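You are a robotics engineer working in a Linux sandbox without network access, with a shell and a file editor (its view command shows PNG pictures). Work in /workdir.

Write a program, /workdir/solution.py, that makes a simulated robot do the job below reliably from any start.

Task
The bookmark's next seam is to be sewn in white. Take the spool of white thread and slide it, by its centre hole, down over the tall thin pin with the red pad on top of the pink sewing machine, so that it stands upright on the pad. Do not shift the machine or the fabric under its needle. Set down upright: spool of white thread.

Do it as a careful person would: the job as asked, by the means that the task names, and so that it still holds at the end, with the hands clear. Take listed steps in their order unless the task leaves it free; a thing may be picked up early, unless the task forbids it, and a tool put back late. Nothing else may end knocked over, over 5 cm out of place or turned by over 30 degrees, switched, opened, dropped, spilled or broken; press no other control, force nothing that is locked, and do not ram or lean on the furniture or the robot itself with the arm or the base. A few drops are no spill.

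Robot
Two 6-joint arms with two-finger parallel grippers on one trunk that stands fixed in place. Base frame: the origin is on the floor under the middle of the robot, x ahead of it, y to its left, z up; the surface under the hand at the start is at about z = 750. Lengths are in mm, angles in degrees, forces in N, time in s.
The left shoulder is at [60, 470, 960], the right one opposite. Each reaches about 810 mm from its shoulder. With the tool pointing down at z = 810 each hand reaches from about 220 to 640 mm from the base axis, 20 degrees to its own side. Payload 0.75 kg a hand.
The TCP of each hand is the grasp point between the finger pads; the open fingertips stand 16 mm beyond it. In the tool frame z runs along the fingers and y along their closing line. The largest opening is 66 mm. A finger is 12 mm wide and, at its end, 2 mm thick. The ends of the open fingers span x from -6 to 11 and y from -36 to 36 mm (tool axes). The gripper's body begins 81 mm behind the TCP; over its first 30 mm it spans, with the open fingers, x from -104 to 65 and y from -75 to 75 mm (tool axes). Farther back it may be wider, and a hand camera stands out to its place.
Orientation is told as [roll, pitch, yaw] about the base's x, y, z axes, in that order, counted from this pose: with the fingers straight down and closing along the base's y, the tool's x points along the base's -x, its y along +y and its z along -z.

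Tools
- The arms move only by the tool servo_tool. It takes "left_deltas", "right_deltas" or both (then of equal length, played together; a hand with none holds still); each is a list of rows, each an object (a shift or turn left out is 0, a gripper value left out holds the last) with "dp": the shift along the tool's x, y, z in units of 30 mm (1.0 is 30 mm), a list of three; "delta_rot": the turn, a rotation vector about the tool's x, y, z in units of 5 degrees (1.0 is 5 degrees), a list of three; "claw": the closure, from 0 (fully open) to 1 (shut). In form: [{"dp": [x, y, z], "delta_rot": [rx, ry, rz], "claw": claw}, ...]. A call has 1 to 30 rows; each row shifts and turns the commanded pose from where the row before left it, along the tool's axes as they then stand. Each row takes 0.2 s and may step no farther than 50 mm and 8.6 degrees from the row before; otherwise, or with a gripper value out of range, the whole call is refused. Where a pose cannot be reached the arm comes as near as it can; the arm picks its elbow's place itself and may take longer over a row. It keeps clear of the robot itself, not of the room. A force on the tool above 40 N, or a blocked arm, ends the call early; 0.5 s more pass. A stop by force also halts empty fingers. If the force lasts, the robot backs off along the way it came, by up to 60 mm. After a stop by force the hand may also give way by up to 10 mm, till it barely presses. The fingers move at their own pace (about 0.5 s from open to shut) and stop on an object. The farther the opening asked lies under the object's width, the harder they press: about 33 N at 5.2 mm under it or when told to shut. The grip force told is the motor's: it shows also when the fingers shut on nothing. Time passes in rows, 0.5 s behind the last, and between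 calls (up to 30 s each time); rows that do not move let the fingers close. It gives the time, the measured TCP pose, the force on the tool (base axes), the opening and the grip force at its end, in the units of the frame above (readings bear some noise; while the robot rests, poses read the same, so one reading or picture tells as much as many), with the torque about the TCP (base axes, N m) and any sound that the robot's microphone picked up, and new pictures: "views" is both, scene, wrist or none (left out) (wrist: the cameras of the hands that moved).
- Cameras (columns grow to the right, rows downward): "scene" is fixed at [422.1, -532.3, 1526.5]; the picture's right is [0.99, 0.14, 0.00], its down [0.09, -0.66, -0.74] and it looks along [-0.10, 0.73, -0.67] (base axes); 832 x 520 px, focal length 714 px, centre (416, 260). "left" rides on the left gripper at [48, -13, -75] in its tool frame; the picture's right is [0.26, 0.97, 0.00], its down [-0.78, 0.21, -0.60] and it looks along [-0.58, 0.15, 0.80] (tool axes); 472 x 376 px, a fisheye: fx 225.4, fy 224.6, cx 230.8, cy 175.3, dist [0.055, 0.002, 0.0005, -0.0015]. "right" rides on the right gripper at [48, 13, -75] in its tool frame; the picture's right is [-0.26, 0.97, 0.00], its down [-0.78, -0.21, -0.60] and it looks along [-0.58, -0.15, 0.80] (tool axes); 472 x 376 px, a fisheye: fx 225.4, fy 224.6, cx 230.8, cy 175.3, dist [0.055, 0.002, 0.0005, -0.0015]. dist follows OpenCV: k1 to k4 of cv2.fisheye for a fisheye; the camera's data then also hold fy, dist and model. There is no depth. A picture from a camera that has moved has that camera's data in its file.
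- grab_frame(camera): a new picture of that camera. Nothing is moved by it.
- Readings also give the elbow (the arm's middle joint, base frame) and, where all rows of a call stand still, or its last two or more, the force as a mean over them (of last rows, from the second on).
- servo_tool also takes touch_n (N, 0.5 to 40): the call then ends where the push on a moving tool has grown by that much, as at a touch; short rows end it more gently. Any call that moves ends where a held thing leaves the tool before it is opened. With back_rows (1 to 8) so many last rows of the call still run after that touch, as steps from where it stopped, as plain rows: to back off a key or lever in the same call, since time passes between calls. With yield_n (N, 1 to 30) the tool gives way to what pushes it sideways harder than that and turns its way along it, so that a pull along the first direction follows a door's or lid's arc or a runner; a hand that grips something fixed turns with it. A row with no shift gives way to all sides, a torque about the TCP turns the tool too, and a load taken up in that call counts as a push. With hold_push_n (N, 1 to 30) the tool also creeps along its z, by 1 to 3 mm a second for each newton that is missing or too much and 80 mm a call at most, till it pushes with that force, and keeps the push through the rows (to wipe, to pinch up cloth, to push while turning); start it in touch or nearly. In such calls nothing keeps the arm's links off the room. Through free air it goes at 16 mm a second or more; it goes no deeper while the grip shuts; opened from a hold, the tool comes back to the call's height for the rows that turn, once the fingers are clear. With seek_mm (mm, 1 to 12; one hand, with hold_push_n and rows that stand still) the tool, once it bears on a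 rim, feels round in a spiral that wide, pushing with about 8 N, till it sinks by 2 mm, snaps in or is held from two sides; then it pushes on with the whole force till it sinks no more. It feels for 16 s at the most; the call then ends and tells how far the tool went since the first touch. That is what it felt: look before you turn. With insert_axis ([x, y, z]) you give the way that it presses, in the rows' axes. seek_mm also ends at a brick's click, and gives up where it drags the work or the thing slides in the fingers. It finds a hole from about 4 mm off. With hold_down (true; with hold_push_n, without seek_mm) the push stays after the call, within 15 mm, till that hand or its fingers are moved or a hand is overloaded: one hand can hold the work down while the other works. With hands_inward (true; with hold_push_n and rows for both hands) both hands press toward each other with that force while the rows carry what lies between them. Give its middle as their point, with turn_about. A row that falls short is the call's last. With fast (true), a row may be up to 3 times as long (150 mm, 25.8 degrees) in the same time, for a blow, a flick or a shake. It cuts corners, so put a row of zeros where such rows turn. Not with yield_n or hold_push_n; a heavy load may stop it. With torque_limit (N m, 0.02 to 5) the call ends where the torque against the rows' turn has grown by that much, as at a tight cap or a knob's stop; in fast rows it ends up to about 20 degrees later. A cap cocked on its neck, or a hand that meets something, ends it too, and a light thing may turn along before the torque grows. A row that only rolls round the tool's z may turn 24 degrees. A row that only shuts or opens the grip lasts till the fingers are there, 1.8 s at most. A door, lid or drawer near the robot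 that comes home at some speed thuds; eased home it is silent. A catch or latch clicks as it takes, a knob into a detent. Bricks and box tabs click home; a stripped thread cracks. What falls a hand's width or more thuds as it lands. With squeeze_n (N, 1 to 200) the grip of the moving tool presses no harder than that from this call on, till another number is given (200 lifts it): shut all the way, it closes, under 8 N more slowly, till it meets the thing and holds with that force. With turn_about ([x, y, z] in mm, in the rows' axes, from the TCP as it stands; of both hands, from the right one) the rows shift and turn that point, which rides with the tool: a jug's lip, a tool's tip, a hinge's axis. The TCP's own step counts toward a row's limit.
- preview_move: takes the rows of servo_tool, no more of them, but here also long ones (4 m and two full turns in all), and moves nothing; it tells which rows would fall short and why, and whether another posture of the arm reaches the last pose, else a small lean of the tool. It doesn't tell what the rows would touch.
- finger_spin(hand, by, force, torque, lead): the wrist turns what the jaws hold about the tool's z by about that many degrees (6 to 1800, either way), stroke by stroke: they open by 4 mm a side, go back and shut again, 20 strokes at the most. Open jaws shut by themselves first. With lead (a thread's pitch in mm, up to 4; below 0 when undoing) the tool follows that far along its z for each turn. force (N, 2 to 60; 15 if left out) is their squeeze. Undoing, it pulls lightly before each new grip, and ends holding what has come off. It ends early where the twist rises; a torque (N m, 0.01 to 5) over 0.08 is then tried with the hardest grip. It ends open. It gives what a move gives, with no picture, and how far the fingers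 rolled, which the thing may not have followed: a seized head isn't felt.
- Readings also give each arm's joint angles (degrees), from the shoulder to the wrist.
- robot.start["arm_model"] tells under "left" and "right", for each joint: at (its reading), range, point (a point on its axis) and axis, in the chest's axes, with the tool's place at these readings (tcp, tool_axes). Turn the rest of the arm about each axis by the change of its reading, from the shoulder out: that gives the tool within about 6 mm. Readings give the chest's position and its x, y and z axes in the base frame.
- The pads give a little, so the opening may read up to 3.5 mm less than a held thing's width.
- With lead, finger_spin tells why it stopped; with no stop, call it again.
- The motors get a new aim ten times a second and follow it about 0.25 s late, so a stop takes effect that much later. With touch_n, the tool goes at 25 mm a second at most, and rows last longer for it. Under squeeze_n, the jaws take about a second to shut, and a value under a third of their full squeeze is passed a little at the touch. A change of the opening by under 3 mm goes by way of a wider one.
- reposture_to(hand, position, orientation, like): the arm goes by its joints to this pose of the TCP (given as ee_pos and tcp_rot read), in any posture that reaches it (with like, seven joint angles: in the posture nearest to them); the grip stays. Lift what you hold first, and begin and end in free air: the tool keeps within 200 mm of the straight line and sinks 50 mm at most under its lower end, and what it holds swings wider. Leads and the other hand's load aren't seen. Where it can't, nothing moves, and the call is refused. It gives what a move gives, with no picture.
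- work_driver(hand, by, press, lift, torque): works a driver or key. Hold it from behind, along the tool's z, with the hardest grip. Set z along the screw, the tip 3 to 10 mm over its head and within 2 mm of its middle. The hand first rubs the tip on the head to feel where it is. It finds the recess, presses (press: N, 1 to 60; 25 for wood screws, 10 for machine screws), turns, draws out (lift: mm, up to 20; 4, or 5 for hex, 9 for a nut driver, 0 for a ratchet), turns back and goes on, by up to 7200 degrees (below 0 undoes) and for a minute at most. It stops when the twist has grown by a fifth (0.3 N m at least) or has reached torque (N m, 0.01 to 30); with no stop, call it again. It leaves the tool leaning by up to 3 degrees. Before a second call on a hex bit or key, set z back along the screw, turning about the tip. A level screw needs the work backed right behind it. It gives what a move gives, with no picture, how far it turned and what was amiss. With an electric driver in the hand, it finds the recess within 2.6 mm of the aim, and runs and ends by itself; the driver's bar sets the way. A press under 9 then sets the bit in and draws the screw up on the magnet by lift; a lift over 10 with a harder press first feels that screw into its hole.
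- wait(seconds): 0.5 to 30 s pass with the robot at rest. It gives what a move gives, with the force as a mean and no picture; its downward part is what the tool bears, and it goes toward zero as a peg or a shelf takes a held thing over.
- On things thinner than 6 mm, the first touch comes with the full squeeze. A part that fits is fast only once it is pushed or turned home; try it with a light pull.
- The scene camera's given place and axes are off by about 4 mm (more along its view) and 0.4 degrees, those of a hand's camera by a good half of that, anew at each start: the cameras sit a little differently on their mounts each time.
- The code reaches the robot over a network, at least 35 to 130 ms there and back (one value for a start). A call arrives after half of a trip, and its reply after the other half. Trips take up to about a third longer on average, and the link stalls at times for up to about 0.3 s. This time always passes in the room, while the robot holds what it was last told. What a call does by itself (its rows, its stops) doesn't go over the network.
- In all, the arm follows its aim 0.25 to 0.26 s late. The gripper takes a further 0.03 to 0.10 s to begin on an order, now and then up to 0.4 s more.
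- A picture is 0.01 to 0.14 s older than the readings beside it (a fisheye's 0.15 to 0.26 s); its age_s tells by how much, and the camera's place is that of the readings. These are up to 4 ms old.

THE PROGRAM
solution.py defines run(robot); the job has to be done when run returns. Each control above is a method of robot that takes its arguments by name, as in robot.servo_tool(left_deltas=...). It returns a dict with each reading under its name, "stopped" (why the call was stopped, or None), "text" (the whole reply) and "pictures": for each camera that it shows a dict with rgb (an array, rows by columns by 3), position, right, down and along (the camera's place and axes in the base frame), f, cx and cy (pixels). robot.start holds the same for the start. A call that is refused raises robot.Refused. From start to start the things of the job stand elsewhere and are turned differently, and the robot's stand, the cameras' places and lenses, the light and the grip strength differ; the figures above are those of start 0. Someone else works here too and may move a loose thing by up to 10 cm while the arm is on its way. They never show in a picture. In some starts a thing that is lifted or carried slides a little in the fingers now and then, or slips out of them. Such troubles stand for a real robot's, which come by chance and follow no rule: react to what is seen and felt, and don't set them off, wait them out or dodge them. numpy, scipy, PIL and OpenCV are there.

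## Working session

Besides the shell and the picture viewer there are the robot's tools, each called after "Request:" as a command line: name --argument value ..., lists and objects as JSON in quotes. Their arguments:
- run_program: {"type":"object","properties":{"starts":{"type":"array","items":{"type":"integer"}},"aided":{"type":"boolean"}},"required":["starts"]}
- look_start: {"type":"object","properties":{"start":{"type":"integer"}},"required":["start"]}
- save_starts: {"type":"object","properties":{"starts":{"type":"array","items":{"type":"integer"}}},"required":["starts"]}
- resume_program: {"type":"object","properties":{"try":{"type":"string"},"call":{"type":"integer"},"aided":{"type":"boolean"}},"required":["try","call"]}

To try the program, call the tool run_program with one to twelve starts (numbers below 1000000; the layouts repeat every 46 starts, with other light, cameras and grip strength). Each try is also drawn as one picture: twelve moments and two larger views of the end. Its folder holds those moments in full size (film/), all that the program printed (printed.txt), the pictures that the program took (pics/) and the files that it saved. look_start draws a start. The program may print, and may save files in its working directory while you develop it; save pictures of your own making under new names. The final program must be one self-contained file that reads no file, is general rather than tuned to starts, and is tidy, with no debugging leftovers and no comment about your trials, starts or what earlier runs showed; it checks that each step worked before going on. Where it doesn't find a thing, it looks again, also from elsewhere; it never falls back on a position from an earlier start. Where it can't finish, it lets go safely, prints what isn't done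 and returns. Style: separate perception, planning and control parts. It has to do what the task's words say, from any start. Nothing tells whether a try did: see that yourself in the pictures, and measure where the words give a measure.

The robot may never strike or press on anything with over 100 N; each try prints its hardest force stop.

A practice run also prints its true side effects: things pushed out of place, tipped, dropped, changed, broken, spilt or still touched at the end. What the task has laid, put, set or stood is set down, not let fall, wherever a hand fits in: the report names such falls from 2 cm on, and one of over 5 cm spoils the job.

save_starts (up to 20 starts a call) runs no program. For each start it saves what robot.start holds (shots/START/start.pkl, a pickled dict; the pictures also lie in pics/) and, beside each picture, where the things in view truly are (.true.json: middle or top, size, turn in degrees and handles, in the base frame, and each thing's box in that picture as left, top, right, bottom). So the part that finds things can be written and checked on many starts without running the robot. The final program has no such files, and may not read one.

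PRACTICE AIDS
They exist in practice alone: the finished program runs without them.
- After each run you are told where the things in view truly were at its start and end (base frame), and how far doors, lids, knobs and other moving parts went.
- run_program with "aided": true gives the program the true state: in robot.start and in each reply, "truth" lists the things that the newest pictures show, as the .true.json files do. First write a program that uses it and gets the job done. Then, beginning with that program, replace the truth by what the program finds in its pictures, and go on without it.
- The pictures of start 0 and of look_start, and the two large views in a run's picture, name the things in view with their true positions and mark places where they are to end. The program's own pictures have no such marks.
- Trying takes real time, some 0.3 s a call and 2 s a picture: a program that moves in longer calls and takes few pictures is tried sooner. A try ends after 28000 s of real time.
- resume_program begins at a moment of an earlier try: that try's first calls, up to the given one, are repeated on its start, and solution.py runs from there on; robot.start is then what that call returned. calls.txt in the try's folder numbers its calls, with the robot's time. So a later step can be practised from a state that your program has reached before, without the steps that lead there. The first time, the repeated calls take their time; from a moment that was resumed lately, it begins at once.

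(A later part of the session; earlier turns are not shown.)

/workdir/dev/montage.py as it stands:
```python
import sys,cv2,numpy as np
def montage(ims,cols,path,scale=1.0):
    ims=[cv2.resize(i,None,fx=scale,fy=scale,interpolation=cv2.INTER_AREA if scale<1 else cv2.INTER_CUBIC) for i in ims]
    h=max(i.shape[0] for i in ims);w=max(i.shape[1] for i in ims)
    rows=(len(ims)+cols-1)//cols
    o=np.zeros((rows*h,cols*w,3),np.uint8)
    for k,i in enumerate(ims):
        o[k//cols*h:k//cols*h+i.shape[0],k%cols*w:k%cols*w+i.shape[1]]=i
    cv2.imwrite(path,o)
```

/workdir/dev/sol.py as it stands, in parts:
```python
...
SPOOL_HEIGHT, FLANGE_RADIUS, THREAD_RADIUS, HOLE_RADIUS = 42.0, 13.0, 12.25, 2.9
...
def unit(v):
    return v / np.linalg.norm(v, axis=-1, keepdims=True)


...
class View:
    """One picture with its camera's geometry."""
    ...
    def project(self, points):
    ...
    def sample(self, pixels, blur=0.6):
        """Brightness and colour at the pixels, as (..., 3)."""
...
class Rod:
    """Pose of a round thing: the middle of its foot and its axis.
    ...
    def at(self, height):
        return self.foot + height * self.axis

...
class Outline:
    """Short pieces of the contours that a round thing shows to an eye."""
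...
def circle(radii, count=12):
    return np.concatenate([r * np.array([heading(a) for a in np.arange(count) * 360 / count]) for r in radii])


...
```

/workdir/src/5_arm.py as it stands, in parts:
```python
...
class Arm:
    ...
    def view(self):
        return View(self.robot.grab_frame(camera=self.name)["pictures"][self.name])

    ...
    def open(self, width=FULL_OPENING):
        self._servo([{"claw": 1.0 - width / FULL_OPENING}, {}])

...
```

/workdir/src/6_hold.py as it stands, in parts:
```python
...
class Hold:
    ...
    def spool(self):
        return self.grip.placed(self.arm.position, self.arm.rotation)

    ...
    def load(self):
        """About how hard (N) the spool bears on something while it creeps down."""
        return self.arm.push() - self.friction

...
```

```bash
cd /workdir && cat src/5_arm.py src/6_hold.py
```

```text
# ----------------------------------------------------------------------------
# Control: one arm
# ----------------------------------------------------------------------------

class Stopped(Exception):
    """A move ended early."""


class Arm:
    """Moves an arm joint by joint, allowing for each joint's friction."""

    def __init__(self, robot, name):
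        self.robot, self.name = robot, name
        self.kin = Kinematics(name, robot.start)
        # A joint's reading less its aim, after it has turned forward (row 0) and back (row 1).
        self.lag = np.array([[-0.15, 0.3, -0.3, -0.4, -0.2, -0.3], [0.15, 2.5, 0.9, 0.4, 0.6, 0.3]])
        self._read(robot.start)
        self.aim = self.joints.copy()

    def _read(self, reply):
        self.joints = self.kin.from_readings(reply[self.name + "_joint angles"])
        self.position = np.array(reply[self.name + "_ee_pos"], float)
        self.rotation = tool_rotation(reply[self.name + "_tcp_rot"])
        self.opening = reply[self.name + "_gripper_width"]

    def _finish(self, reply):
        self._read(reply)
        note("arm", None, arm=self, reply=reply)  #DBG
        if reply["stopped"]:
            self.aim = self.joints.copy()
            raise Stopped(reply["stopped"])

    def _servo(self, rows, **options):
        for first in range(0, len(rows), 30):
            self._finish(self.robot.servo_tool(**{self.name + "_deltas": rows[first:first + 30]}, **options))

    def balls(self):
        return self.kin.balls(self.joints, self.opening)

    def view(self):
        return View(self.robot.grab_frame(camera=self.name)["pictures"][self.name])

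    def reposture(self, q):
        """Go to these joints by an absolute order, after which the aim is known exactly."""
        position, rotation = self.kin.pose(q)
        angles = Rotation.from_matrix(rotation @ TOOL_DOWN).as_euler("xyz", degrees=True)
        try:
            reply = self.robot.reposture_to(hand=self.name, position=position.tolist(),
                                            orientation=angles.tolist(), like=self.kin.to_readings(q))
        except self.robot.Refused:
            return self.follow([q])
        self.aim = q.copy()
        self._finish(reply)

    def follow(self, aims, step=22.0):
        """Lead the aim through joint waypoints, about `step` mm a row."""
        rows = []
        position, rotation = self.kin.pose(self.aim)
        for a, b in zip([self.aim] + aims, aims):
            way = [self.kin.pose(a + t * (b - a)) for t in np.linspace(0, 1, 9)]
            length = max(np.linalg.norm(p1 - p0) for (p0, _), (p1, _) in zip(way, way[1:])) * 8
            spin = max(Rotation.from_matrix(r0.T @ r1).magnitude() for (_, r0), (_, r1) in zip(way, way[1:])) * 8
            count = int(max(length / step, np.degrees(spin) / 7.0, np.abs(b - a).max() / 9.0)) + 1
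            for t in np.arange(1, count + 1) / count:
                p, r = self.kin.pose(a + t * (b - a))
                rows.append({"dp": (rotation.T @ (p - position) / 30.0).tolist(),
                             "delta_rot": (Rotation.from_matrix(rotation.T @ r).as_rotvec(degrees=True) / 5.0).tolist()})
                position, rotation = p, r
        self.aim = aims[-1].copy()
        self._servo(rows + [{}])

    def _lag_toward(self, change, otherwise):
        return np.where(np.abs(change) < 0.06, otherwise, np.where(change > 0, self.lag[0], self.lag[1]))

    def go(self, route, step=22.0):
        """Bring the joints' readings through the waypoints, and learn the friction's lag from it."""
        aims, lag = [], self.joints - self.aim
        for before, q in zip([self.joints] + route, route):
            old, lag = lag, self._lag_toward(q - before, lag)
            if np.abs(lag - old).max() > 0.5:
                aims.append(before - lag + 0.15 * (lag - old))      # takes up the slack first
            aims.append(q - lag)
        self.follow(aims, step)
        moved = self.joints - before
        for j in np.nonzero(np.abs(moved) > 0.35)[0]:
            row = int(moved[j] < 0)
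            self.lag[row, j] += 0.6 * np.clip(self.joints[j] - self.aim[j] - self.lag[row, j], -0.6, 0.6)

    def reach(self, position, rotation, step=12.0):
        """A short, nearly straight move of the TCP."""
        start = self.kin.pose(self.joints)[0]
        count = int(np.linalg.norm(position - start) / 30.0) + 1
        route, q = [], self.joints
        for part in np.arange(1, count + 1) / count:
            q = self.kin.solve_near(q, start + part * (position - start), rotation)
            route.append(q)
        self.go(route, step)

    def creep(self, point, sideways, drop):
        """A fine step of a point on the tool: down by the shoulder, sideways by the waist and the wrist."""
        aim = self.aim + creeping_step(self.kin, self.joints, point, sideways, drop)
        if drop > 0.0:
            aim[SHOULDER] = max(aim[SHOULDER], self.joints[SHOULDER] - 0.45)
        self.follow([aim])

    def push(self):
        """About how hard (N) the shoulder presses the hand down, its own friction included."""
        return 10.0 * (self.aim[SHOULDER] - self.joints[SHOULDER] + 0.3)

    def relax(self):
        """Leave every joint where it is, held by its friction alone."""
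        self.follow([self.joints - self.lag.mean(0)])

    def open(self, width=FULL_OPENING):
        self._servo([{"claw": 1.0 - width / FULL_OPENING}, {}])

    def shut(self, force):
        self._servo([{"claw": 1.0}, {}, {}], squeeze_n=force)


# ----------------------------------------------------------------------------
# Control: the spool in the hand, and threading it onto the pin
# ----------------------------------------------------------------------------

FIRM_GRIP, LIGHT_GRIP = 30.0, 5.0       # N


class Setback(Exception):
    """A step did not work out."""


class Hold:
    """The spool in a hand: its pose in the tool's frame, kept up to date by that hand's camera."""

    def __init__(self, arm, spool):
        self.arm = arm
        self.grip = spool.within(arm.position, arm.rotation)
        self.usual_quality = spool.quality
        self.friction = 0.0     # the most that the arm has pushed while creeping down through free air

    def spool(self):
        return self.grip.placed(self.arm.position, self.arm.rotation)

    def felt(self):
        return 17.0 < self.arm.opening < 31.0

    def look(self):
        """Check the grip; gives the picture and the spool in it."""
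        if not self.felt():
            raise Setback("the spool is not in the hand")
        arm, view = self.arm, self.arm.view()
        spool = find_held_spool(view, self.spool(), arm.position, arm.rotation[:, 1], self.usual_quality)
        self.grip = spool.within(arm.position, arm.rotation)
        note("held", spool, spool=spool, view=view, grip=self.grip.foot, lean=grip_lean(self.grip))  #DBG
        return view, spool

    def creep(self, error, drop, free=False):
        """A fine step down that also works off a sideways error; `free` where nothing can be touched yet."""
        self.arm.creep(self.spool().foot, 0.6 * np.clip(error, -3.0, 3.0), drop)
        if free:
            self.friction = max(self.friction, min(self.arm.push(), 5.0))

    def load(self):
        """About how hard (N) the spool bears on something while it creeps down."""
        return self.arm.push() - self.friction

    def lower_to_table(self):
        start = self.spool().foot
        for _ in range(45):
            foot = self.spool().foot
            self.creep((start - foot)[:2], 2.5 if self.load() < 0.5 else 1.3, free=start[2] - foot[2] < 12.0)
            note("    lower", None, way=start - self.spool().foot, load=float(self.load()))  #DBG
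            if self.load() > 4.5:
                return
            if foot[2] < TABLE_Z - 25.0:
                break
        raise Setback("the spool did not meet the table")

    def release(self):
        """Let go where the spool stands and draw the fingers out."""
        arm = self.arm
        arm.relax()
        arm.open(46.0)
        arm.reach(arm.position - 45.0 * arm.rotation[:, 2] + 8.0 * UP, arm.rotation, step=8.0)


class Threading:
    """Brings the held spool's hole over the pin and slides it down to the pad."""
    HOVER = 20.0        # over the pin's tip, where the spool's lean is set
    TARGETS = [(0.0, 0.0)] * 2 + [radius * heading(angle)[:2] for radius, angle in (
        (2.0, 0), (2.0, 180), (2.0, 90), (2.0, 270), (3.5, 45), (3.5, 225), (3.5, 135), (3.5, 315))]

    def __init__(self, hold, gauge, other_views):
        self.hold, self.arm, self.gauge, self.other_views = hold, hold.arm, gauge, other_views
        self.tip = None             # where the arm's readings have the pin's tip
        self.levelling = None       # the turn from the spool's read axis to its seen one

    def measure(self):
        """The spool's pose from the pin's tip, as the cameras see it."""
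        offset = self.gauge.measure(*self.hold.look(), self.other_views())
        if offset is None:
            raise Setback("the pin is not in sight")
        spool = self.hold.spool()
        self.tip, self.levelling = spool.foot - offset.foot, swing(spool.axis, offset.axis)
        return offset

    def offset(self):
        """The same pose, by the arm's readings since the last look."""
        spool = self.hold.spool()
        return Rod(spool.foot - self.tip, self.levelling @ spool.axis)

    def height(self):
        return self.offset().foot[2]

    def lean_error(self, offset):
        wanted = axis_for_descent(self.arm.kin, self.arm.joints, self.hold.spool().foot, offset.foot)
        note("lean error", None, e=np.degrees(offset.axis - wanted)[:2], wanted=np.degrees(wanted[:2]))  #DBG
        return np.degrees(np.linalg.norm(offset.axis - wanted))

    def approach(self):
        """Bring the spool roughly over the pin, at the right lean."""
        kin = self.arm.kin
        for attempt in range(6):
            offset = self.measure()
            if not fits_on_pin(self.hold.grip):
                raise Setback("the spool has slid in the fingers")
            if (np.linalg.norm(offset.foot[:2]) < 6.0 and 10.0 < offset.foot[2] < 28.0
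                    and self.lean_error(offset) < 1.5 + 0.3 * attempt):
                return
            foot = self.hold.spool().foot
            wanted = Rod(self.HOVER * UP, axis_for_descent(kin, self.arm.joints, foot, self.HOVER * UP))
            self.arm.go([shifted_joints(kin, self.arm.joints, foot, offset, wanted)], step=8.0)
        raise Setback("the spool did not come to rest over the pin")

    def error(self, target):
        """The sideways way to the target, of the middle of as much of the hole as the pin fills."""
        return target - self.offset().at(max(-self.height(), 0.0) / 2)[:2]

    def steer(self, target, drop):
        self.hold.creep(self.error(target), drop, free=self.height() > 8.0)
        note("    steer", None, off=self.offset().foot, load=float(self.hold.load()))  #DBG

    def close_in(self, target):
        """Come down to just above the tip."""
        for _ in range(25):
            height = self.height()
            if (height < 7.5 and np.linalg.norm(self.error(target)) < 1.0) or self.hold.load() > 4.5:
                break
            self.steer(target, min(2.5, height - 5.0) if height > 6.0 else 0.0)

    def enter(self, target):
        """Feel for the hole; whether the pin is in it."""
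        for _ in range(30):
            if self.height() < -6.0 or self.hold.load() > 4.5:
                break
            lined_up = np.linalg.norm(self.error(target)) < 0.9
            self.steer(target, 1.3 if lined_up or not -2.0 < self.height() < 4.0 else 0.0)
        offset = self.measure()
        return offset.foot[2] < -4.0 and np.linalg.norm(offset.foot[:2]) < 5.0

    def sink(self, goal):
        """Slide down the pin to that height, or until the spool bears on something."""
        for _ in range(30):
            near_pad = self.height() < 3.5 - PIN_LENGTH
            if self.height() < goal or self.hold.load() > (2.5 if near_pad else 5.0):
                break
            self.steer(np.zeros(2), 2.5 if self.hold.load() < 0.0 and not near_pad else 1.3)

    def slide_down(self):
        """Lower the spool to the pad in a light grip, in which the pin can right it; whether it got there."""
        self.arm.shut(LIGHT_GRIP)
        self.sink(-18.0)
        self.measure()
        self.sink(-PIN_LENGTH - 4.0)
        self.hold.look()
        note("down", self.offset(), load=float(self.hold.load()))  #DBG
        return self.height() < 16.0 - PIN_LENGTH

    def lift_off(self):
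        self.arm.relax()
        self.arm.shut(FIRM_GRIP)
        self.arm.reach(self.arm.position + max(self.HOVER - self.height(), 0.0) * UP, self.arm.rotation, step=5.0)

    def run(self):
        for target in np.array(self.TARGETS):
            self.approach()
            self.close_in(target)
            if self.lean_error(self.measure()) < 3.5 and self.enter(target) and self.slide_down():
                return
            self.lift_off()
        raise Setback("the pin did not go into the hole")
```

```bash
cd /workdir && cat src/7_job.py dev/tail.py dev/show.sh dev/dbg.py; ls runs dev view | head -250 | tr '\n' ' '
```

```text
# ----------------------------------------------------------------------------
# Control: the job
# ----------------------------------------------------------------------------

ROUNDS = 12


class GiveUp(Exception):
    """The job can't be finished."""


class Job:
    def __init__(self, robot):
        self.robot = robot
        self.arms = {name: Arm(robot, name) for name in ("left", "right")}
        self.kins = {name: arm.kin for name, arm in self.arms.items()}
        self.parking = {name: parked(kin) for name, kin in self.kins.items()}
        self.room = None
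        self.scene_pin = None       # the pin as the fixed camera has it
        self.hold = None
        self.seated = False

    def scene(self):
        return View(self.robot.grab_frame(camera="scene")["pictures"]["scene"])

    def other(self, arm):
        return next(a for a in self.arms.values() if a is not arm)

    def travel(self, arm, goal):
        if self.room is None:
            arm.go([goal])
        else:
            arm.go(plan_route(arm.kin, self.room, arm.joints, goal, self.other(arm).balls(), arm.opening))

    def park(self, arm):
        if np.abs(arm.joints - self.parking[arm.name]).max() > 4.0:
            self.travel(arm, self.parking[arm.name])

    def overviews(self):
        """Pictures of the table, from ever more places."""
        yield self.scene()
        for arm in self.arms.values():
            if self.hold is None or self.hold.arm is not arm:
                yield arm.view()
                for q in lookouts(arm.kin, self.room):
                    self.travel(arm, q)
                    yield arm.view()
                    yield self.scene()
                self.park(arm)

    def spot_machine(self, view):
        """Take the machine's place from this picture, if it shows the pin beyond doubt."""
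        pin = find_pin(view)
        if pin is None or pin.quality < 0.47:
            return False
        self.room = Room(pin.foot, machine_heading(view, pin))
        self.scene_pin = pin if view.dist is None else None
        note("room", pin, pin=pin, view=view, heading=self.room.heading)  #DBG
        return True

    def survey(self):
        """Find the machine, and park the arms so that they leave it and the table in view."""
        first = View(self.robot.start["pictures"]["scene"])
        if self.spot_machine(first):
            self.parking = {name: plan_parking(kin, self.room, first.eye) for name, kin in self.kins.items()}
        for name, arm in self.arms.items():
            arm.reposture(self.parking[name])
        if not any(self.spot_machine(view) or self.room is not None for view in self.overviews()):
            raise GiveUp("the spool pin was not found")

    def follow_machine(self):
        """Notice if the machine has been moved."""
        view = self.scene()
        pin = find_pin(view)
        if pin is not None and np.linalg.norm(pin.foot - self.room.pad) > 8.0:
            self.spot_machine(view)

    def find_spool(self):
        for view in self.overviews():
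            spool = find_standing_spool(view)
            note("search", spool, spool=spool, view=view)  #DBG
            if spool is not None:
                return spool
        raise GiveUp("the spool of white thread was not found")

    def pick(self, spool):
        """Close in on the spool by sight, grip it and lift it."""
        grasp = plan_grasp(self.kins, self.room, spool)
        note("grasp", spool, grasp=grasp)  #DBG
        if grasp is None:
            raise GiveUp("the spool is out of reach")
        arm = self.arms[grasp.hand]
        self.park(self.other(arm))
        arm.open(grasp.opening)
        self.travel(arm, arm.kin.solve(grasp.position(spool, LOOK_BACK), grasp.rotation()))
        view = arm.view()
        spool = find_standing_spool(view, spool.foot)
        note("look", spool, spool=spool, view=view)  #DBG
        if spool is None:
            raise Setback("the spool is no longer where it was")
        for back in (70.0, 35.0, 0.0, 0.0, 0.0):
            if np.linalg.norm(grasp.position(spool) - arm.position) < 2.5:
                break
            arm.reach(grasp.position(spool, back), grasp.rotation())
            view = arm.view()
            sight = spool.foot - view.eye
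            spool = track(view, spool_outline, spool, [spread(2.0, 2.0, sight, 3.0), spread(5.0, 3.0, sight, 6.0)])
            note("near", spool, spool=spool, view=view, miss=grasp.position(spool) - arm.position)  #DBG
            if spool.quality < 0.35:
                raise Setback("the spool is no longer where it was")
        self.hold = Hold(arm, spool)
        arm.shut(FIRM_GRIP)
        if not self.hold.felt():
            raise Setback("the grip missed the spool")
        arm.reach(arm.position + 40.0 * UP, arm.rotation)
        self.hold.look()

    def stand_on_table(self):
        """Set the spool down upright on a free spot from which it can be gripped well."""
        hold, arm = self.hold, self.hold.arm
        self.park(arm)
        hold.look()
        view = self.scene()
        spots = [(cost + 20.0 * clutter(view, spot), spot) for cost, spot in spots_for_relay(self.kins, self.room)]
        above = plan_setting_down(arm.kin, self.room, hold.grip, spots)
        note("relay", None, above=above, spots=[(round(c, 1), s[:2].round()) for c, s in spots])  #DBG
        if above is None:
            raise GiveUp("there is no spot on which to set the spool down")
        self.travel(arm, above[0])
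        hold.look()
        hold.lower_to_table()
        self.hold = None
        hold.release()
        self.park(arm)

    def put_on_pin(self, staging):
        hold, arm, watcher = self.hold, self.hold.arm, self.other(self.hold.arm)
        self.travel(arm, staging)
        if find_pin(hold.look()[0], self.room.pad) is None:
            raise Setback("the pin is not where it was")
        post = plan_watch(watcher.kin, self.room, arm.kin, grip_lean(hold.grip))
        if post is not None:
            self.travel(watcher, post)
        threading = Threading(hold, PinGauge(self.room.pad, self.scene_pin),
                              lambda: {"watch": watcher.view(), "scene": self.scene()})
        threading.run()
        self.hold = None
        hold.release()
        self.seated = spool_on_pad(arm.view(), threading.tip - PIN_LENGTH * UP)
        self.park(watcher)
        self.park(arm)

    def regroup(self):
        """Draw both arms up and back, with the spool if it is still held."""
        if self.hold is not None and not self.hold.felt():
            self.hold = None
        for arm in sorted(self.arms.values(), key=lambda a: self.hold is not None and a is self.hold.arm):
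            if arm.position[2] < CARRY_Z:
                arm.reach(arm.position + 55.0 * UP, arm.rotation, step=8.0)
            self.park(arm)
        if self.hold is not None:
            self.hold.look()

    def advance(self):
        """Do the next step, as things stand."""
        if self.hold is None:
            if self.scene_pin is not None and spool_on_pad(self.scene(), self.scene_pin.foot):
                self.seated = True
                return
            self.pick(self.find_spool())
        self.follow_machine()
        staging = plan_staging(self.hold.arm.kin, self.room, self.hold.grip)
        if staging is None:
            self.stand_on_table()
        else:
            self.put_on_pin(staging)

    def do(self):
        troubled = surveyed = False
        for _ in range(ROUNDS):
            try:
                if troubled:
                    self.regroup()
                    troubled = False
                if not surveyed:
                    self.survey()
                    surveyed = True
                if not self.seated:
                    self.advance()
                if self.seated:
                    return
            except (Setback, Stopped) as trouble:
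                print("Trying again:", trouble)
                note("SETBACK " + str(trouble), None)  #DBG
                troubled = True
        raise GiveUp("too many attempts failed")

    def let_go(self):
        """After giving up: stand the spool on the table if it is held, and draw the arms back."""
        for _ in range(3):
            try:
                self.regroup()
                if self.hold is not None:
                    self.stand_on_table()
                return
            except (Setback, Stopped, GiveUp) as trouble:
                print("While letting go:", trouble)


def run(robot):
    job = Job(robot)
    try:
        job.do()
        print("Done: the spool of white thread stands on the pad, over the pin.")
    except GiveUp as reason:
        job.let_go()
        print("Not done: the spool of white thread is not on the pin, as", reason)
import pickle as _pk, sys as _sys, time as _time
np.set_printoptions(suppress=True,precision=2,linewidth=220)
_LOG=[];_OUT=open('out.txt','w',buffering=1);_T=[0,0];_TRUTH=[None,None]
def note(tag,rod,**k):
    s=f'[{_T[1]}|{_T[0]:.0f}] {tag}'
    if tag=='arm':
        a=k['arm'];r=k['reply']
        s+=f" {a.name} p{a.position} q{a.joints} err{a.joints-a.aim} F{r[a.name+'_wrist_force']} w{a.opening} {r['stopped'] or ''}"
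        k={}
    if rod is not None:
        s+=f' {rod.foot} lean{np.degrees(rod.axis[:2])}'
        if rod.cov is not None: s+=f' sd{np.sqrt(np.diag(rod.cov))*[1,1,1,57,57]}'
    for n,v in k.items():
        if isinstance(v,Rod): s+=f' {n}.q={v.quality:.2f}'
        elif isinstance(v,float): s+=f' {n}={v:.2f}'
        elif n!='view': s+=f' {n}={v}'
    if tag in('fused','held','near','look') and _TRUTH[0]: s+=f' TRUE {_TRUTH[0]}'
    _OUT.write(s+'\n')
    d=lambda r:None if r is None else (r.foot,r.axis,r.cov,r.quality)
    _LOG.append({'tag':tag,'call':_T[1],'rod':d(rod),'truth':_TRUTH[0],'pic':getattr(k.get('view'),'_pic',None),**{n:d(k[n]) for n in('pin','spool') if n in k}})
_vi=View.__init__
def _vinit(self,p): _vi(self,p);self._pic=p
View.__init__=_vinit
class _Proxy:
    def __init__(s,r):
        s._r=r;s.start=r.start;s.Refused=r.Refused;s.old=[]
        if globals().get('REPLAY'):
            s.old=_pk.load(open(f'/workdir/runs/{REPLAY[0]}/log.pkl','rb'))['rec'][:REPLAY[1]+1];s.start=s.old[0][2]
        s.rec=[('start',{},s.start)]
    def __getattr__(s,n):
        def f(**k):
            try:
                if _T[1]+1<len(s.old):
                    o=s.old[_T[1]+1];assert o[0]==n,(o[0],n,_T[1]);r=o[2]
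                    if isinstance(r,str): raise s.Refused(r)
                else: r=getattr(s._r,n)(**k)
            except s.Refused as e: _OUT.write(f'REFUSED {n} {e}\n');s.rec.append((n,k,str(e)));_T[1]+=1;raise
            _T[0]=r.get('t',_T[0]);_T[1]+=1;s.rec.append((n,k,r))
            for t in r.get('truth') or []:
                if t['name']=='spool of white thread': _TRUTH[0]=(t['centre'],t['tilt'])
                if t['name']=='sewing machine' and _TRUTH[1]!=(t['centre'],t['yaw'],t['tilt']): _TRUTH[1]=(t['centre'],t['yaw'],t['tilt']);_OUT.write(f'MACHINE {_TRUTH[1]}\n')
            return r
        return f
_run=run
def run(robot):
    p=_Proxy(robot);t0=_time.time()
    try: _run(p)
    finally:
        _pk.dump({'log':_LOG,'rec':p.rec},open('log.pkl','wb'));_OUT.write(f'real {_time.time()-t0:.0f}s cpu {_time.process_time():.0f}s\n')
#!/bin/bash
# compact log view
grep -v -e ' arm ' -e ' near ' -e ' search ' -e ' look ' -e ' grasp ' /workdir/runs/$1/out.txt | sed -e 's/ sd\[[^]]*\]//' -e 's/  */ /g' -e 's/\[ /[/g' -e 's/|[0-9]*\]/]/' | cut -c1-${2:-130}
import sys,glob,pickle,time,json
sys.path.insert(0,'/workdir/dev')
from montage import montage
import numpy as np,cv2
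np.set_printoptions(suppress=True,precision=2,linewidth=200)
def load(upto='9'):
    src=''.join(open(f).read() for f in sorted(glob.glob('/workdir/src/*.py')) if f.split('/')[-1][0]<=upto)
    open('/workdir/dev/sol.py','w').write(src)
    import importlib,sol;importlib.reload(sol);return sol
def overlay(S,view,items,size=520,half=None,label=''):
    cs=[S.Contours(view,o(r,view)) for o,r in items]
    P=np.concatenate([c.pixels.reshape(-1,2) for c in cs])
    if len(P)==0: return np.zeros((size,size,3),np.uint8)
    mid=(P.min(0)+P.max(0))/2;half=half or max((P.max(0)-P.min(0)).max()/2+8,20)
    k=size/(2*half);sg=-1 if view.dist is not None else 1
    M=np.array([[sg*k,0,size/2-sg*k*mid[0]],[0,sg*k,size/2-sg*k*mid[1]]])
    im=cv2.warpAffine(view.rgb[:,:,::-1].astype(np.uint8),M,(size,size),flags=cv2.INTER_CUBIC)
    for c in cs:
        for seg,kind in zip(c.pixels,c.kind):
            for p in seg[::2]@M[:,:2].T+M[:,2]:
                cv2.circle(im,(int(p[0]*16),int(p[1]*16)),18,[(0,200,0),(0,200,255),(255,255,0),(255,0,255)][kind],-1,cv2.LINE_AA,4)
    cv2.putText(im,label,(4,16),0,0.5,(0,0,255),1,cv2.LINE_AA)
    return im
def crop(S,v,mid,half,items,size=400,label='',wide=1.0,dot=20):
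    k=size/(2*half);sg=-1 if v.dist is not None else 1;W=int(size*wide)
    M=np.array([[sg*k,0,W/2-sg*k*mid[0]],[0,sg*k,size/2-sg*k*mid[1]]])
    im=cv2.warpAffine(v.rgb[:,:,::-1].astype(np.uint8),M,(W,size),flags=cv2.INTER_CUBIC)
    for o,r in items:
        c=S.Contours(v,o(r,v))
        for seg,kind in zip(c.pixels,c.kind):
            for p in seg[::2]@M[:,:2].T+M[:,2]:
                cv2.circle(im,(int(p[0]*16),int(p[1]*16)),dot,[(0,200,0),(0,200,255),(255,255,0),(255,0,255),(255,0,0)][kind],-1,cv2.LINE_AA,4)
    for i,l in enumerate(label.split('\n')): cv2.putText(im,l,(4,16+16*i),0,0.45,(0,0,255),1,cv2.LINE_AA)
    return im
dev: base.py cov.py cov2.py dbg.py e1.py e2.py e3.py e4.py e5.py e6.py e7.py montage.py p1.py p2.py p3.py p4.py q1.py q2.py r1.py r2.py r3.py r4.py r5.py r6.py show.sh sol.py t1.py t2.py t3.py tail.py v1.py v2.py v3.py v4.py va.py w1.py w10.py w11.py w2.py w3.py w4.py w5.py w6.py w7.py w8.py w9.py  runs: 004_start2 005_start17 005_start2 005_start6 006_start13 006_start9 007_start9 008_start9 009_start13 009_start17 009_start3 009_start9 010_start0 010_start1 010_start11 010_start35 010_start36 010_start4 010_start42 010_start5 011_start0 011_start35 011_start42 011_start5 012_start13 012_start42 012_start7 013_start10 013_start12 013_start14 013_start15 013_start16 013_start26 013_start27 013_start30 013_start33 013_start8 014_start64 014_start65 014_start66 014_start67 014_start68 014_start69 014_start70 014_start71 014_start74 014_start75 014_start77 014_start78 015_start78  view: a.png b.png c.png p4.png q1.png 
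```

```bash
cd /workdir && python - <<'E'
import json,glob,collections
c=collections.Counter()
for f in glob.glob('shots/*/pics/000_scene.true.json'):
    d=json.load(open(f))
    L=d if isinstance(d,list) else d.get('things',d)
    for t in L: c[t['name']]+=1
print(c)
print(json.dumps(d)[:1500])
E
cat dev/r2.py; ls runs/014_start65 runs/014_start78; dev/show.sh 014_start78 200 | head -20; grep -e look -e search -e grasp runs/014_start78/out.txt | head -8 | cut -c1-260
```

```text
Counter({'spool of white thread': 60, 'spool pin': 60, 'thread tension knob': 60, 'bobbin winder spindle': 60, 'handwheel': 60, 'sewing machine': 60, 'top thread bobbin': 59, 'bobbin cover': 59, 'presser foot': 59, 'spindle cap': 58, 'lint brush': 57, 'dotted fabric piece': 57, 'start and stop button': 56, 'sewing light button': 45, 'presser foot lever': 44, 'floral fabric piece': 25, 'speed switch': 20, 'needle bar': 5, 'fabric offcut': 4, 'yellow felt strip': 1, 'lower bobbin': 1, 'sewing machine cord': 1})
{"time_s": 0.0, "things": [{"name": "spool of white thread", "centre": [280.0, -24.0, 771.0], "size": [26.0, 26.0, 42.0], "yaw": 163.0, "tilt": 0, "foot_top_z": [750.0, 792.0], "box": [335, 387, 357, 423]}, {"name": "spool pin", "top": [522.0, 60.0, 969.0], "size": [27.0, 27.0], "yaw": -90.0}, {"name": "thread tension knob", "centre": [466.0, 100.0, 924.0], "handles": [[467.0, 100.0, 923.0]], "moves": "turns", "axis": [0.99, 0.0, -0.17], "pivot": [485.0, 100.0, 920.0], "now": 135.0, "shut_open": [0.0, 270.0], "box": [523, 355, 543, 375]}, {"name": "spindle cap", "centre": [467.0, 51.0, 925.0], "size": [14.0, 14.0, 4.0], "yaw": -90.0, "tilt": 80, "foot_top_z": [918.0, 933.0], "box": [497, 384, 508, 395]}, {"name": "top thread bobbin", "centre": [475.0, 51.0, 924.0], "size": [20.0, 20.0, 11.0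], "yaw": -90.0, "tilt": 80, "foot_top_z": [912.0, 935.0], "box": [498, 385, 516, 403]}, {"name": "bobbin winder spindle", "centre": [522.0, 18.0, 974.0], "moves": "turns", "axis": [0.0, 0.0, 1.0], "pivot": [522.0, 18.0, 968.0], "now": -0.0, "shut_open": [0.0, 360.0], "box": [522, 407, 532, 423]}, {"name": "handwheel", "centre": [516.0, -43.0, 908.0], "handles": [[516.0, -43.0, 908.0]], "moves": "turns", "axis": [0.0, -1.0, 0.0], "pivot": [516.0, -35.0, 908.0], "now": -0.0, "shut_open": [0.0, 360.0], "box": [454, 460, 498, 509]}, {"name": "bobbin cover", "centre": [485.0, 130.0, 802.0], "handles": [[465.0, 130.0, 802.0]], "moves": "slides", "axis": [-1.0, 0.0, 0.0], "now": 0.0, "shut_open":
import sys;sys.path.insert(0,'/workdir/dev')
from dbg import *
S=load();S.note=lambda *a,**k:None
from sol import *
for s in (65,78):
    L=pickle.load(open(f'/workdir/runs/014_start{s}/log.pkl','rb'))['log']
    e=[e for e in L if e['tag']=='look'][0]
    ex=[e for e in L if e['tag']=='search'][0]['rod'][0]
    view=View(e['pic']);expected=ex
    scale = view.pixels_per_mm(expected)
    bright = np.log(cv2.GaussianBlur(view.planes[..., 0], (0, 0), 0.6) + 10)
    size = 2 * int(4.5 * scale + 1.5) + 1
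    kernel = cv2.getStructuringElement(cv2.MORPH_ELLIPSE, (size, size))
    pixels = local_maxima(cv2.morphologyEx(bright, cv2.MORPH_BLACKHAT, kernel), max(scale, 0.8), 0.04)
    tops = view.at_height(pixels, TABLE_Z + SPOOL_HEIGHT)
    keep = near_pixel(view, pixels, expected + SPOOL_HEIGHT * UP, 25.0)
    pixels, tops = pixels[keep], tops[keep]
    print(s,scale,view.project(expected+42*UP),pixels,tops)
    rings = view.sample(view.project(tops[:, None] + circle([6.0, 9.0])))
    level = rings[..., 0].mean(1)
    hole = view.sample(pixels[:, None], 1.0)[:, 0, 0]
    likeness = np.minimum((rings[..., 0].min(1) - hole) / level, 0.4) - 2.0 * rings[..., 0].std(1) / level
    print(level,hole,likeness)
    for i in np.argsort(-likeness)[:2]:
        sight = tops[i] - view.eye
        prior = Rod(tops[i] - SPOOL_HEIGHT * UP, cov=spread(1.5, 3.0, sight, 0.12 * np.linalg.norm(sight)))
        spool = fit(view, spool_outline, prior, samples=600)
        print(spool.foot,spool.axis,spool.quality,thread_is_white(view,spool))
        o = Outline(spool, view.eye)
        side = np.array([spool.at(h) + THREAD_RADIUS * unit(o.front + k * o.side) for h in (10, 18, 26) for k in (-0.5, 0, 0.5)])
        thread = view.sample(view.project(side)).mean(0)
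        end = np.median(view.sample(view.project(spool.at(SPOOL_HEIGHT) + circle([8.0]))), 0)
        print(thread,end,np.linalg.norm(thread[1:] / thread[0] - end[1:] / end[0]))
runs/014_start65:
calls.txt
film
film.png
gauge.pkl
log.pkl
out.txt
pics
printed.txt
solution.py

runs/014_start78:
calls.txt
film
film.png
gauge.pkl
log.pkl
out.txt
pics
printed.txt
solution.py
[0] room [569.27 13.84 966.55] lean[-0.19 -0.33] pin.q=0.70 heading=91.39
MACHINE ([564.0, 29.0, 879.0], -90.0, 0)
[3] room [569.29 13.71 966.72] lean[-0.17 -0.34] pin.q=0.69 heading=91.38
[4] on pad [569.24 13.81 967. ] lean[1.19 2.65] spool.q=0.24 miss=0.26 red=0.72
[9] SETBACK the spool is no longer where it was
[13] on pad [570.91 13.67 967.03] lean[-0.55 2.52] spool.q=0.21 miss=1.74 red=0.70
[18] SETBACK the spool is no longer where it was
[22] on pad [569.17 13.71 967.11] lean[1.16 2.65] spool.q=0.21 miss=0.28 red=0.70
[27] SETBACK the spool is no longer where it was
[31] on pad [569.86 13.83 966.89] lean[-0.06 2.93] spool.q=0.20 miss=0.64 red=0.71
[36] SETBACK the spool is no longer where it was
[40] on pad [570.89 13.79 966.91] lean[-1.13 2.66] spool.q=0.22 miss=1.73 red=0.71
[45] SETBACK the spool is no longer where it was
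[49] on pad [569.07 13.64 966.86] lean[1.5 3.06] spool.q=0.24 miss=0.25 red=0.69
[54] SETBACK the spool is no longer where it was
[58] on pad [569.25 13.72 966.77] lean[1.21 2.82] spool.q=0.23 miss=0.06 red=0.70
[63] SETBACK the spool is no longer where it was
[67] on pad [569.54 13.62 966.86] lean[0.86 3.04] spool.q=0.22 miss=0.26 red=0.69
[72] SETBACK the spool is no longer where it was
[76] on pad [573.35 12.17 964.98] lean[-4.94 -6.62] spool.q=0.30 miss=5.01 red=0.70
[5|5] search [ 298.3  -118.09  749.76] lean[-0.02 -0.06] sd[1.3  1.45 3.48 0.36 0.37] spool.q=0.79
[5|5] grasp [ 298.3  -118.09  749.76] lean[-0.02 -0.06] sd[1.3  1.45 3.48 0.36 0.37] grasp=Grasp(hand='left', lean=55.0, azimuth=np.float64(-77.94854010843628), opening=66.0)
[9|17] look spool=None TRUE ([299.0, -120.0, 771.0], 0)
[14|29] search [ 298.45 -118.19  749.95] lean[-0.08 -0.05] sd[1.3  1.45 3.49 0.36 0.37] spool.q=0.77
[14|29] grasp [ 298.45 -118.19  749.95] lean[-0.08 -0.05] sd[1.3  1.45 3.49 0.36 0.37] grasp=Grasp(hand='left', lean=55.0, azimuth=np.float64(-77.93918310661357), opening=66.0)
[18|40] look spool=None TRUE ([299.0, -120.0, 771.0], 0)
[23|52] search [ 298.67 -118.39  750.26] lean[-0.16 -0.01] sd[1.3  1.46 3.49 0.36 0.37] spool.q=0.77
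[23|52] grasp [ 298.67 -118.39  750.26] lean[-0.16 -0.01] sd[1.3  1.46 3.49 0.36 0.37] grasp=Grasp(hand='left', lean=55.0, azimuth=np.float64(-77.92753893873534), opening=66.0)
```

View /workdir/start0/pics/000_scene.png

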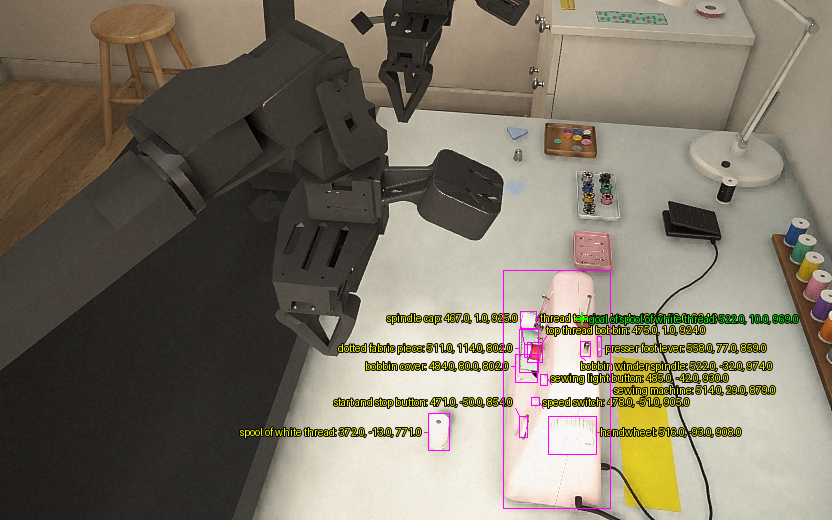

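```bash
cd /workdir/dev && cat > x1.py <<'E'
import sys;sys.path.insert(0,'/workdir/dev')
from dbg import *
S=load();S.note=lambda *a,**k:None
from sol import *
def cols(view,spool):
    o = Outline(spool, view.eye)
    side = np.array([spool.at(h) + THREAD_RADIUS * unit(o.front + k * o.side) for h in (10, 18, 26) for k in (-0.5, 0, 0.5)])
    thread = view.sample(view.project(side)).mean(0)
    end = np.median(view.sample(view.project(spool.at(SPOOL_HEIGHT) + circle([8.0]))), 0)
    return thread,end
for d in sorted(glob.glob('/workdir/runs/01[0-4]*')):
    L=pickle.load(open(d+'/log.pkl','rb'))['log']
    out=d.split('/')[-1]
    for tag in ('search','look','on pad'):
        es=[e for e in L if e['tag']==tag and e['rod'] is not None and e['rod'][3]>0.35]
        if not es: out+=' | -';continue
        e=es[-1];v=View(e['pic']);t,en=cols(v,Rod(e['rod'][0],e['rod'][1]))
        out+=f" | {t[0]:3.0f} {en[0]:3.0f} t{t[1:]/t[0]} e{en[1:]/en[0]} {np.linalg.norm(t[1:]/t[0]-en[1:]/en[0]):.2f}"
    print(out)
E
python x1.py; python r2.py
```

```text
010_start0 | 213 237 t[ 0.03 -0.07] e[ 0.02 -0.06] 0.01 | 131 248 t[ 0.02 -0.1 ] e[ 0.01 -0.05] 0.05 | -
010_start1 | 174 239 t[-0.02  0.01] e[-0.01  0.01] 0.01 | 143 240 t[-0.04  0.03] e[-0.03  0.02] 0.01 | 212 157 t[ 0.06 -0.02] e[ 0.1  -0.06] 0.07
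010_start11 | 208 254 t[ 0.01 -0.04] e[ 0.   -0.01] 0.03 | 137 239 t[ 0.01 -0.04] e[ 0.01 -0.01] 0.03 | -
010_start35 | 150 232 t[ 0.06 -0.1 ] e[ 0.04 -0.08] 0.03 | 117 227 t[-0.02 -0.03] e[-0.01 -0.01] 0.02 | -
010_start36 | 185 235 t[ 0.06 -0.08] e[ 0.03 -0.03] 0.05 | 178 243 t[ 0.04 -0.06] e[ 0.03 -0.04] 0.03 | -
010_start4 | 174 254 t[-0.   -0.02] e[-0.   -0.01] 0.02 | 155 254 t[-0.02 -0.02] e[-0.   -0.01] 0.02 | -
010_start42 | 138 248 t[-0.   -0.02] e[-0.    0.01] 0.02 | 199 246 t[ 0.02 -0.03] e[ 0.02 -0.03] 0.00 | 180 174 t[ 0.13 -0.06] e[ 0.17 -0.08] 0.05
010_start5 | 128 251 t[ 0.04 -0.07] e[ 0.01 -0.03] 0.05 | 137 238 t[ 0.03 -0.07] e[ 0.05 -0.07] 0.01 | -
011_start0 | 227 239 t[ 0.03 -0.07] e[ 0.01 -0.03] 0.04 | 130 255 t[ 0.02 -0.1 ] e[ 0. -0.] 0.10 | 127 229 t[ 0.07 -0.12] e[ 0.01 -0.06] 0.08
011_start35 | 150 228 t[ 0.05 -0.1 ] e[ 0.04 -0.08] 0.02 | 113 225 t[-0.02 -0.03] e[-0.01 -0.01] 0.02 | 122 231 t[ 0.04 -0.05] e[-0.   -0.02] 0.06
011_start42 | 137 248 t[-0.   -0.02] e[-0.    0.01] 0.02 | 197 247 t[ 0.02 -0.03] e[ 0.02 -0.03] 0.01 | 189 193 t[ 0.05 -0.06] e[ 0.04 -0.05] 0.02
011_start5 | 212 231 t[-0.01 -0.01] e[-0. -0.] 0.01 | 182 215 t[ 0.01 -0.01] e[ 0.02 -0.01] 0.01 | 228 246 t[ 0.03 -0.01] e[ 0.01 -0.  ] 0.02
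012_start13 | 189 240 t[ 0.01 -0.03] e[-0.01  0.01] 0.04 | 113 227 t[-0.01 -0.03] e[ 0.01 -0.03] 0.02 | 106 173 t[ 0.03 -0.05] e[ 0.01 -0.04] 0.02
012_start42 | 138 248 t[-0.   -0.02] e[-0.    0.01] 0.02 | 198 247 t[ 0.02 -0.03] e[ 0.02 -0.03] 0.00 | 183 202 t[ 0.05 -0.05] e[ 0.04 -0.05] 0.01
012_start7 | 137 227 t[-0.   -0.01] e[ 0.01 -0.01] 0.01 | 141 234 t[ 0.03 -0.04] e[ 0.03 -0.04] 0.00 | 151 170 t[ 0.06 -0.06] e[ 0.05 -0.06] 0.02
013_start10 | 147 244 t[ 0.04 -0.06] e[ 0.03 -0.05] 0.01 | 123 247 t[-0.03 -0.  ] e[-0.01 -0.01] 0.03 | 118 212 t[ 0.05 -0.07] e[ 0.01 -0.03] 0.05
013_start12 | 144 243 t[ 0.03 -0.08] e[ 0.01 -0.03] 0.05 | 119 236 t[ 0.02 -0.08] e[-0.   -0.01] 0.08 | 170 251 t[ 0.05 -0.09] e[ 0.   -0.02] 0.09
013_start14 | 224 252 t[ 0.05 -0.1 ] e[ 0.   -0.04] 0.08 | 126 241 t[-0.01 -0.04] e[-0.   -0.02] 0.02 | 145 234 t[ 0.03 -0.06] e[-0.01 -0.  ] 0.07
013_start15 | 163 238 t[ 0.03 -0.08] e[ 0.03 -0.06] 0.02 | 125 233 t[ 0.03 -0.09] e[ 0.03 -0.05] 0.04 | 145 234 t[ 0.07 -0.11] e[ 0.03 -0.06] 0.06
013_start16 | 143 225 t[ 0.01 -0.01] e[ 0.03 -0.04] 0.03 | 156 252 t[ 0.02 -0.01] e[0.01 0.01] 0.03 | 151 240 t[ 0.06 -0.03] e[0.01 0.01] 0.06
013_start26 | 238 255 t[ 0.   -0.01] e[-0.  0.] 0.01 | 148 253 t[ 0.01 -0.03] e[ 0.01 -0.01] 0.03 | 135 235 t[ 0.06 -0.06] e[ 0.02 -0.03] 0.05
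013_start27 | 140 254 t[ 0.01 -0.1 ] e[ 0.   -0.01] 0.09 | 158 239 t[ 0.02 -0.08] e[-0.01 -0.03] 0.07 | 142 230 t[ 0.06 -0.1 ] e[-0.01 -0.02] 0.11
013_start30 | 134 245 t[ 0.01 -0.06] e[ 0.01 -0.02] 0.04 | 137 254 t[ 0.03 -0.07] e[ 0.   -0.02] 0.06 | 178 254 t[ 0.06 -0.08] e[ 0. -0.] 0.10
013_start33 | 187 228 t[ 0.02 -0.06] e[ 0.02 -0.04] 0.03 | 151 254 t[ 0.   -0.04] e[ 0. -0.] 0.04 | 151 240 t[ 0.04 -0.05] e[ 0.   -0.01] 0.05
013_start8 | 139 245 t[ 0.08 -0.08] e[ 0.03 -0.03] 0.06 | 209 254 t[ 0.02 -0.04] e[-0.   -0.01] 0.04 | 215 205 t[ 0.03 -0.04] e[ 0.02 -0.04] 0.02
014_start64 | 197 235 t[ 0.05 -0.08] e[ 0.02 -0.04] 0.06 | 127 237 t[ 0.04 -0.09] e[-0.   -0.02] 0.08 | 104 184 t[ 0.09 -0.11] e[ 0.06 -0.08] 0.04
014_start65 | 232 252 t[ 0.03 -0.06] e[ 0.   -0.02] 0.04 | - | -
014_start66 | 148 224 t[ 0.02 -0.07] e[ 0.02 -0.05] 0.01 | 142 229 t[ 0.01 -0.03] e[-0.01  0.01] 0.04 | 112 191 t[ 0.05 -0.06] e[ 0.01 -0.02] 0.05
014_start67 | 146 217 t[ 0.03 -0.07] e[ 0.03 -0.05] 0.02 | 157 254 t[ 0.   -0.04] e[ 0. -0.] 0.04 | 161 254 t[ 0.04 -0.06] e[-0. -0.] 0.07
014_start68 | 160 241 t[ 0.01 -0.03] e[-0.   -0.02] 0.02 | 142 255 t[ 0.02 -0.04] e[-0. -0.] 0.05 | 159 254 t[ 0.06 -0.06] e[ 0.   -0.01] 0.08
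014_start69 | 227 253 t[ 0.01 -0.02] e[-0.   -0.01] 0.02 | 126 250 t[ 0.   -0.02] e[0.   0.01] 0.04 | 106 201 t[ 0.06 -0.05] e[ 0.01 -0.02] 0.05
014_start70 | 200 251 t[-0.03  0.01] e[-0.03  0.02] 0.01 | 137 253 t[ 0.02 -0.06] e[ 0.   -0.01] 0.05 | 137 231 t[ 0.07 -0.09] e[ 0.02 -0.05] 0.06
014_start71 | 168 236 t[ 0.01 -0.06] e[-0.01 -0.03] 0.03 | 112 202 t[ 0.04 -0.12] e[ 0.04 -0.1 ] 0.01 | 151 236 t[ 0.08 -0.13] e[ 0.03 -0.09] 0.06
014_start74 | 139 232 t[-0.   -0.04] e[ 0.   -0.03] 0.01 | 133 218 t[ 0.05 -0.09] e[ 0.06 -0.08] 0.01 | 145 217 t[ 0.09 -0.1 ] e[ 0.06 -0.08] 0.04
014_start75 | 180 235 t[ 0.03 -0.04] e[ 0.02 -0.03] 0.01 | 155 254 t[-0.01 -0.03] e[-0.  0.] 0.03 | 206 241 t[ 0.03 -0.04] e[ 0.01 -0.02] 0.03
014_start77 | 151 241 t[ 0.06 -0.08] e[ 0.04 -0.06] 0.03 | 137 240 t[ 0.   -0.03] e[-0.01  0.  ] 0.04 | 110 185 t[ 0.05 -0.06] e[ 0.01 -0.03] 0.05
014_start78 | 119 191 t[-0.01 -0.03] e[ 0.01 -0.05] 0.02 | - | -
65 1.0234796159563984 [228.56  87.73] [[224.  95.]
 [214.  86.]
 [232.  50.]
 [237.  91.]
 [216.  78.]
 [241.  60.]
 [227.  86.]
 [219.  65.]] [[269.33 -53.09 792.  ]
 [260.07 -37.85 792.  ]
 [272.72  19.92 792.  ]
 [280.6  -39.2  792.  ]
 [262.01 -22.41 792.  ]
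 [279.44  10.34 792.  ]
 [271.46 -33.23 792.  ]
 [264.41  -1.49 792.  ]]
[246.9  201.51 117.9  213.93 171.27 151.03 164.18 165.69] [121.69 118.88  64.03 172.54 114.06 110.07 136.29 115.03] [ 0.36 -0.51 -0.39 -0.48 -0.61 -0.91 -0.66 -0.69]
[269.11 -43.1  754.65] [0.02 0.02 1.  ] 0.8273409912369891 False
[121.84  16.3  -22.19] [249.13   3.06 -14.07] 0.17483453
[266.23 -26.55 714.89] [ 0.   -0.06  1.  ] 0.27251693163145513 True
[169.05  19.63 -24.65] [ 91.77  12.49 -16.32] 0.03773964
78 1.03920932249876 [233.35  85.67] [[282. 112.]
 [237. 116.]
 [213. 120.]
 [207. 121.]
 [231. 117.]
 [219. 119.]
 [202. 122.]
 [225. 118.]
 [253. 121.]
 [262. 125.]
 [185.  63.]
 [235. 141.]
 [207. 128.]
 [224. 137.]
 [214. 132.]
 [242. 133.]] [[ 361.62 -139.01  792.  ]
 [ 338.71 -209.12  792.  ]
 [ 323.87 -271.16  792.  ]
 [ 319.12 -290.09  792.  ]
 [ 335.52 -222.91  792.  ]
 [ 328.15 -253.78  792.  ]
 [ 315.08 -308.59  792.  ]
 [ 332.01 -237.75  792.  ]
 [ 361.88 -209.14  792.  ]
 [ 378.55 -214.65  792.  ]
 [ 253.53 -103.45  792.  ]
 [ 419.86 -421.17  792.  ]
 [ 335.06 -352.14  792.  ]
 [ 387.67 -405.92  792.  ]
 [ 355.96 -376.05  792.  ]
 [ 388.75 -308.42  792.  ]]
[177.38 110.49 116.67 116.83 118.22 118.33 118.35 119.33 114.36 116.41 208.22 161.3  173.38 175.74 179.43 204.56] [ 60.84  82.94  83.18  84.48  88.88  87.99  89.92  90.31 103.07 105.46 174.05 159.19 164.93 170.29 178.33 201.87] [-0.44 -0.48 -0.55 -0.56 -0.55 -0.55 -0.55 -0.56 -0.22 -0.22 -0.43 -0.08 -0.09 -0.07 -0.04 -0.05]
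[ 353.5  -363.45  751.89] [ 0.   -0.04  1.  ] 0.31903488520470724 True
[153.41  -2.12  -4.38] [178.38   9.33 -12.16] 0.07707672
[ 404.81 -345.85  742.76] [-0.01 -0.    1.  ] 0.2562975296834644 False
[152.7   -0.47  -7.06] [203.64  29.02 -16.23] 0.14935791
```

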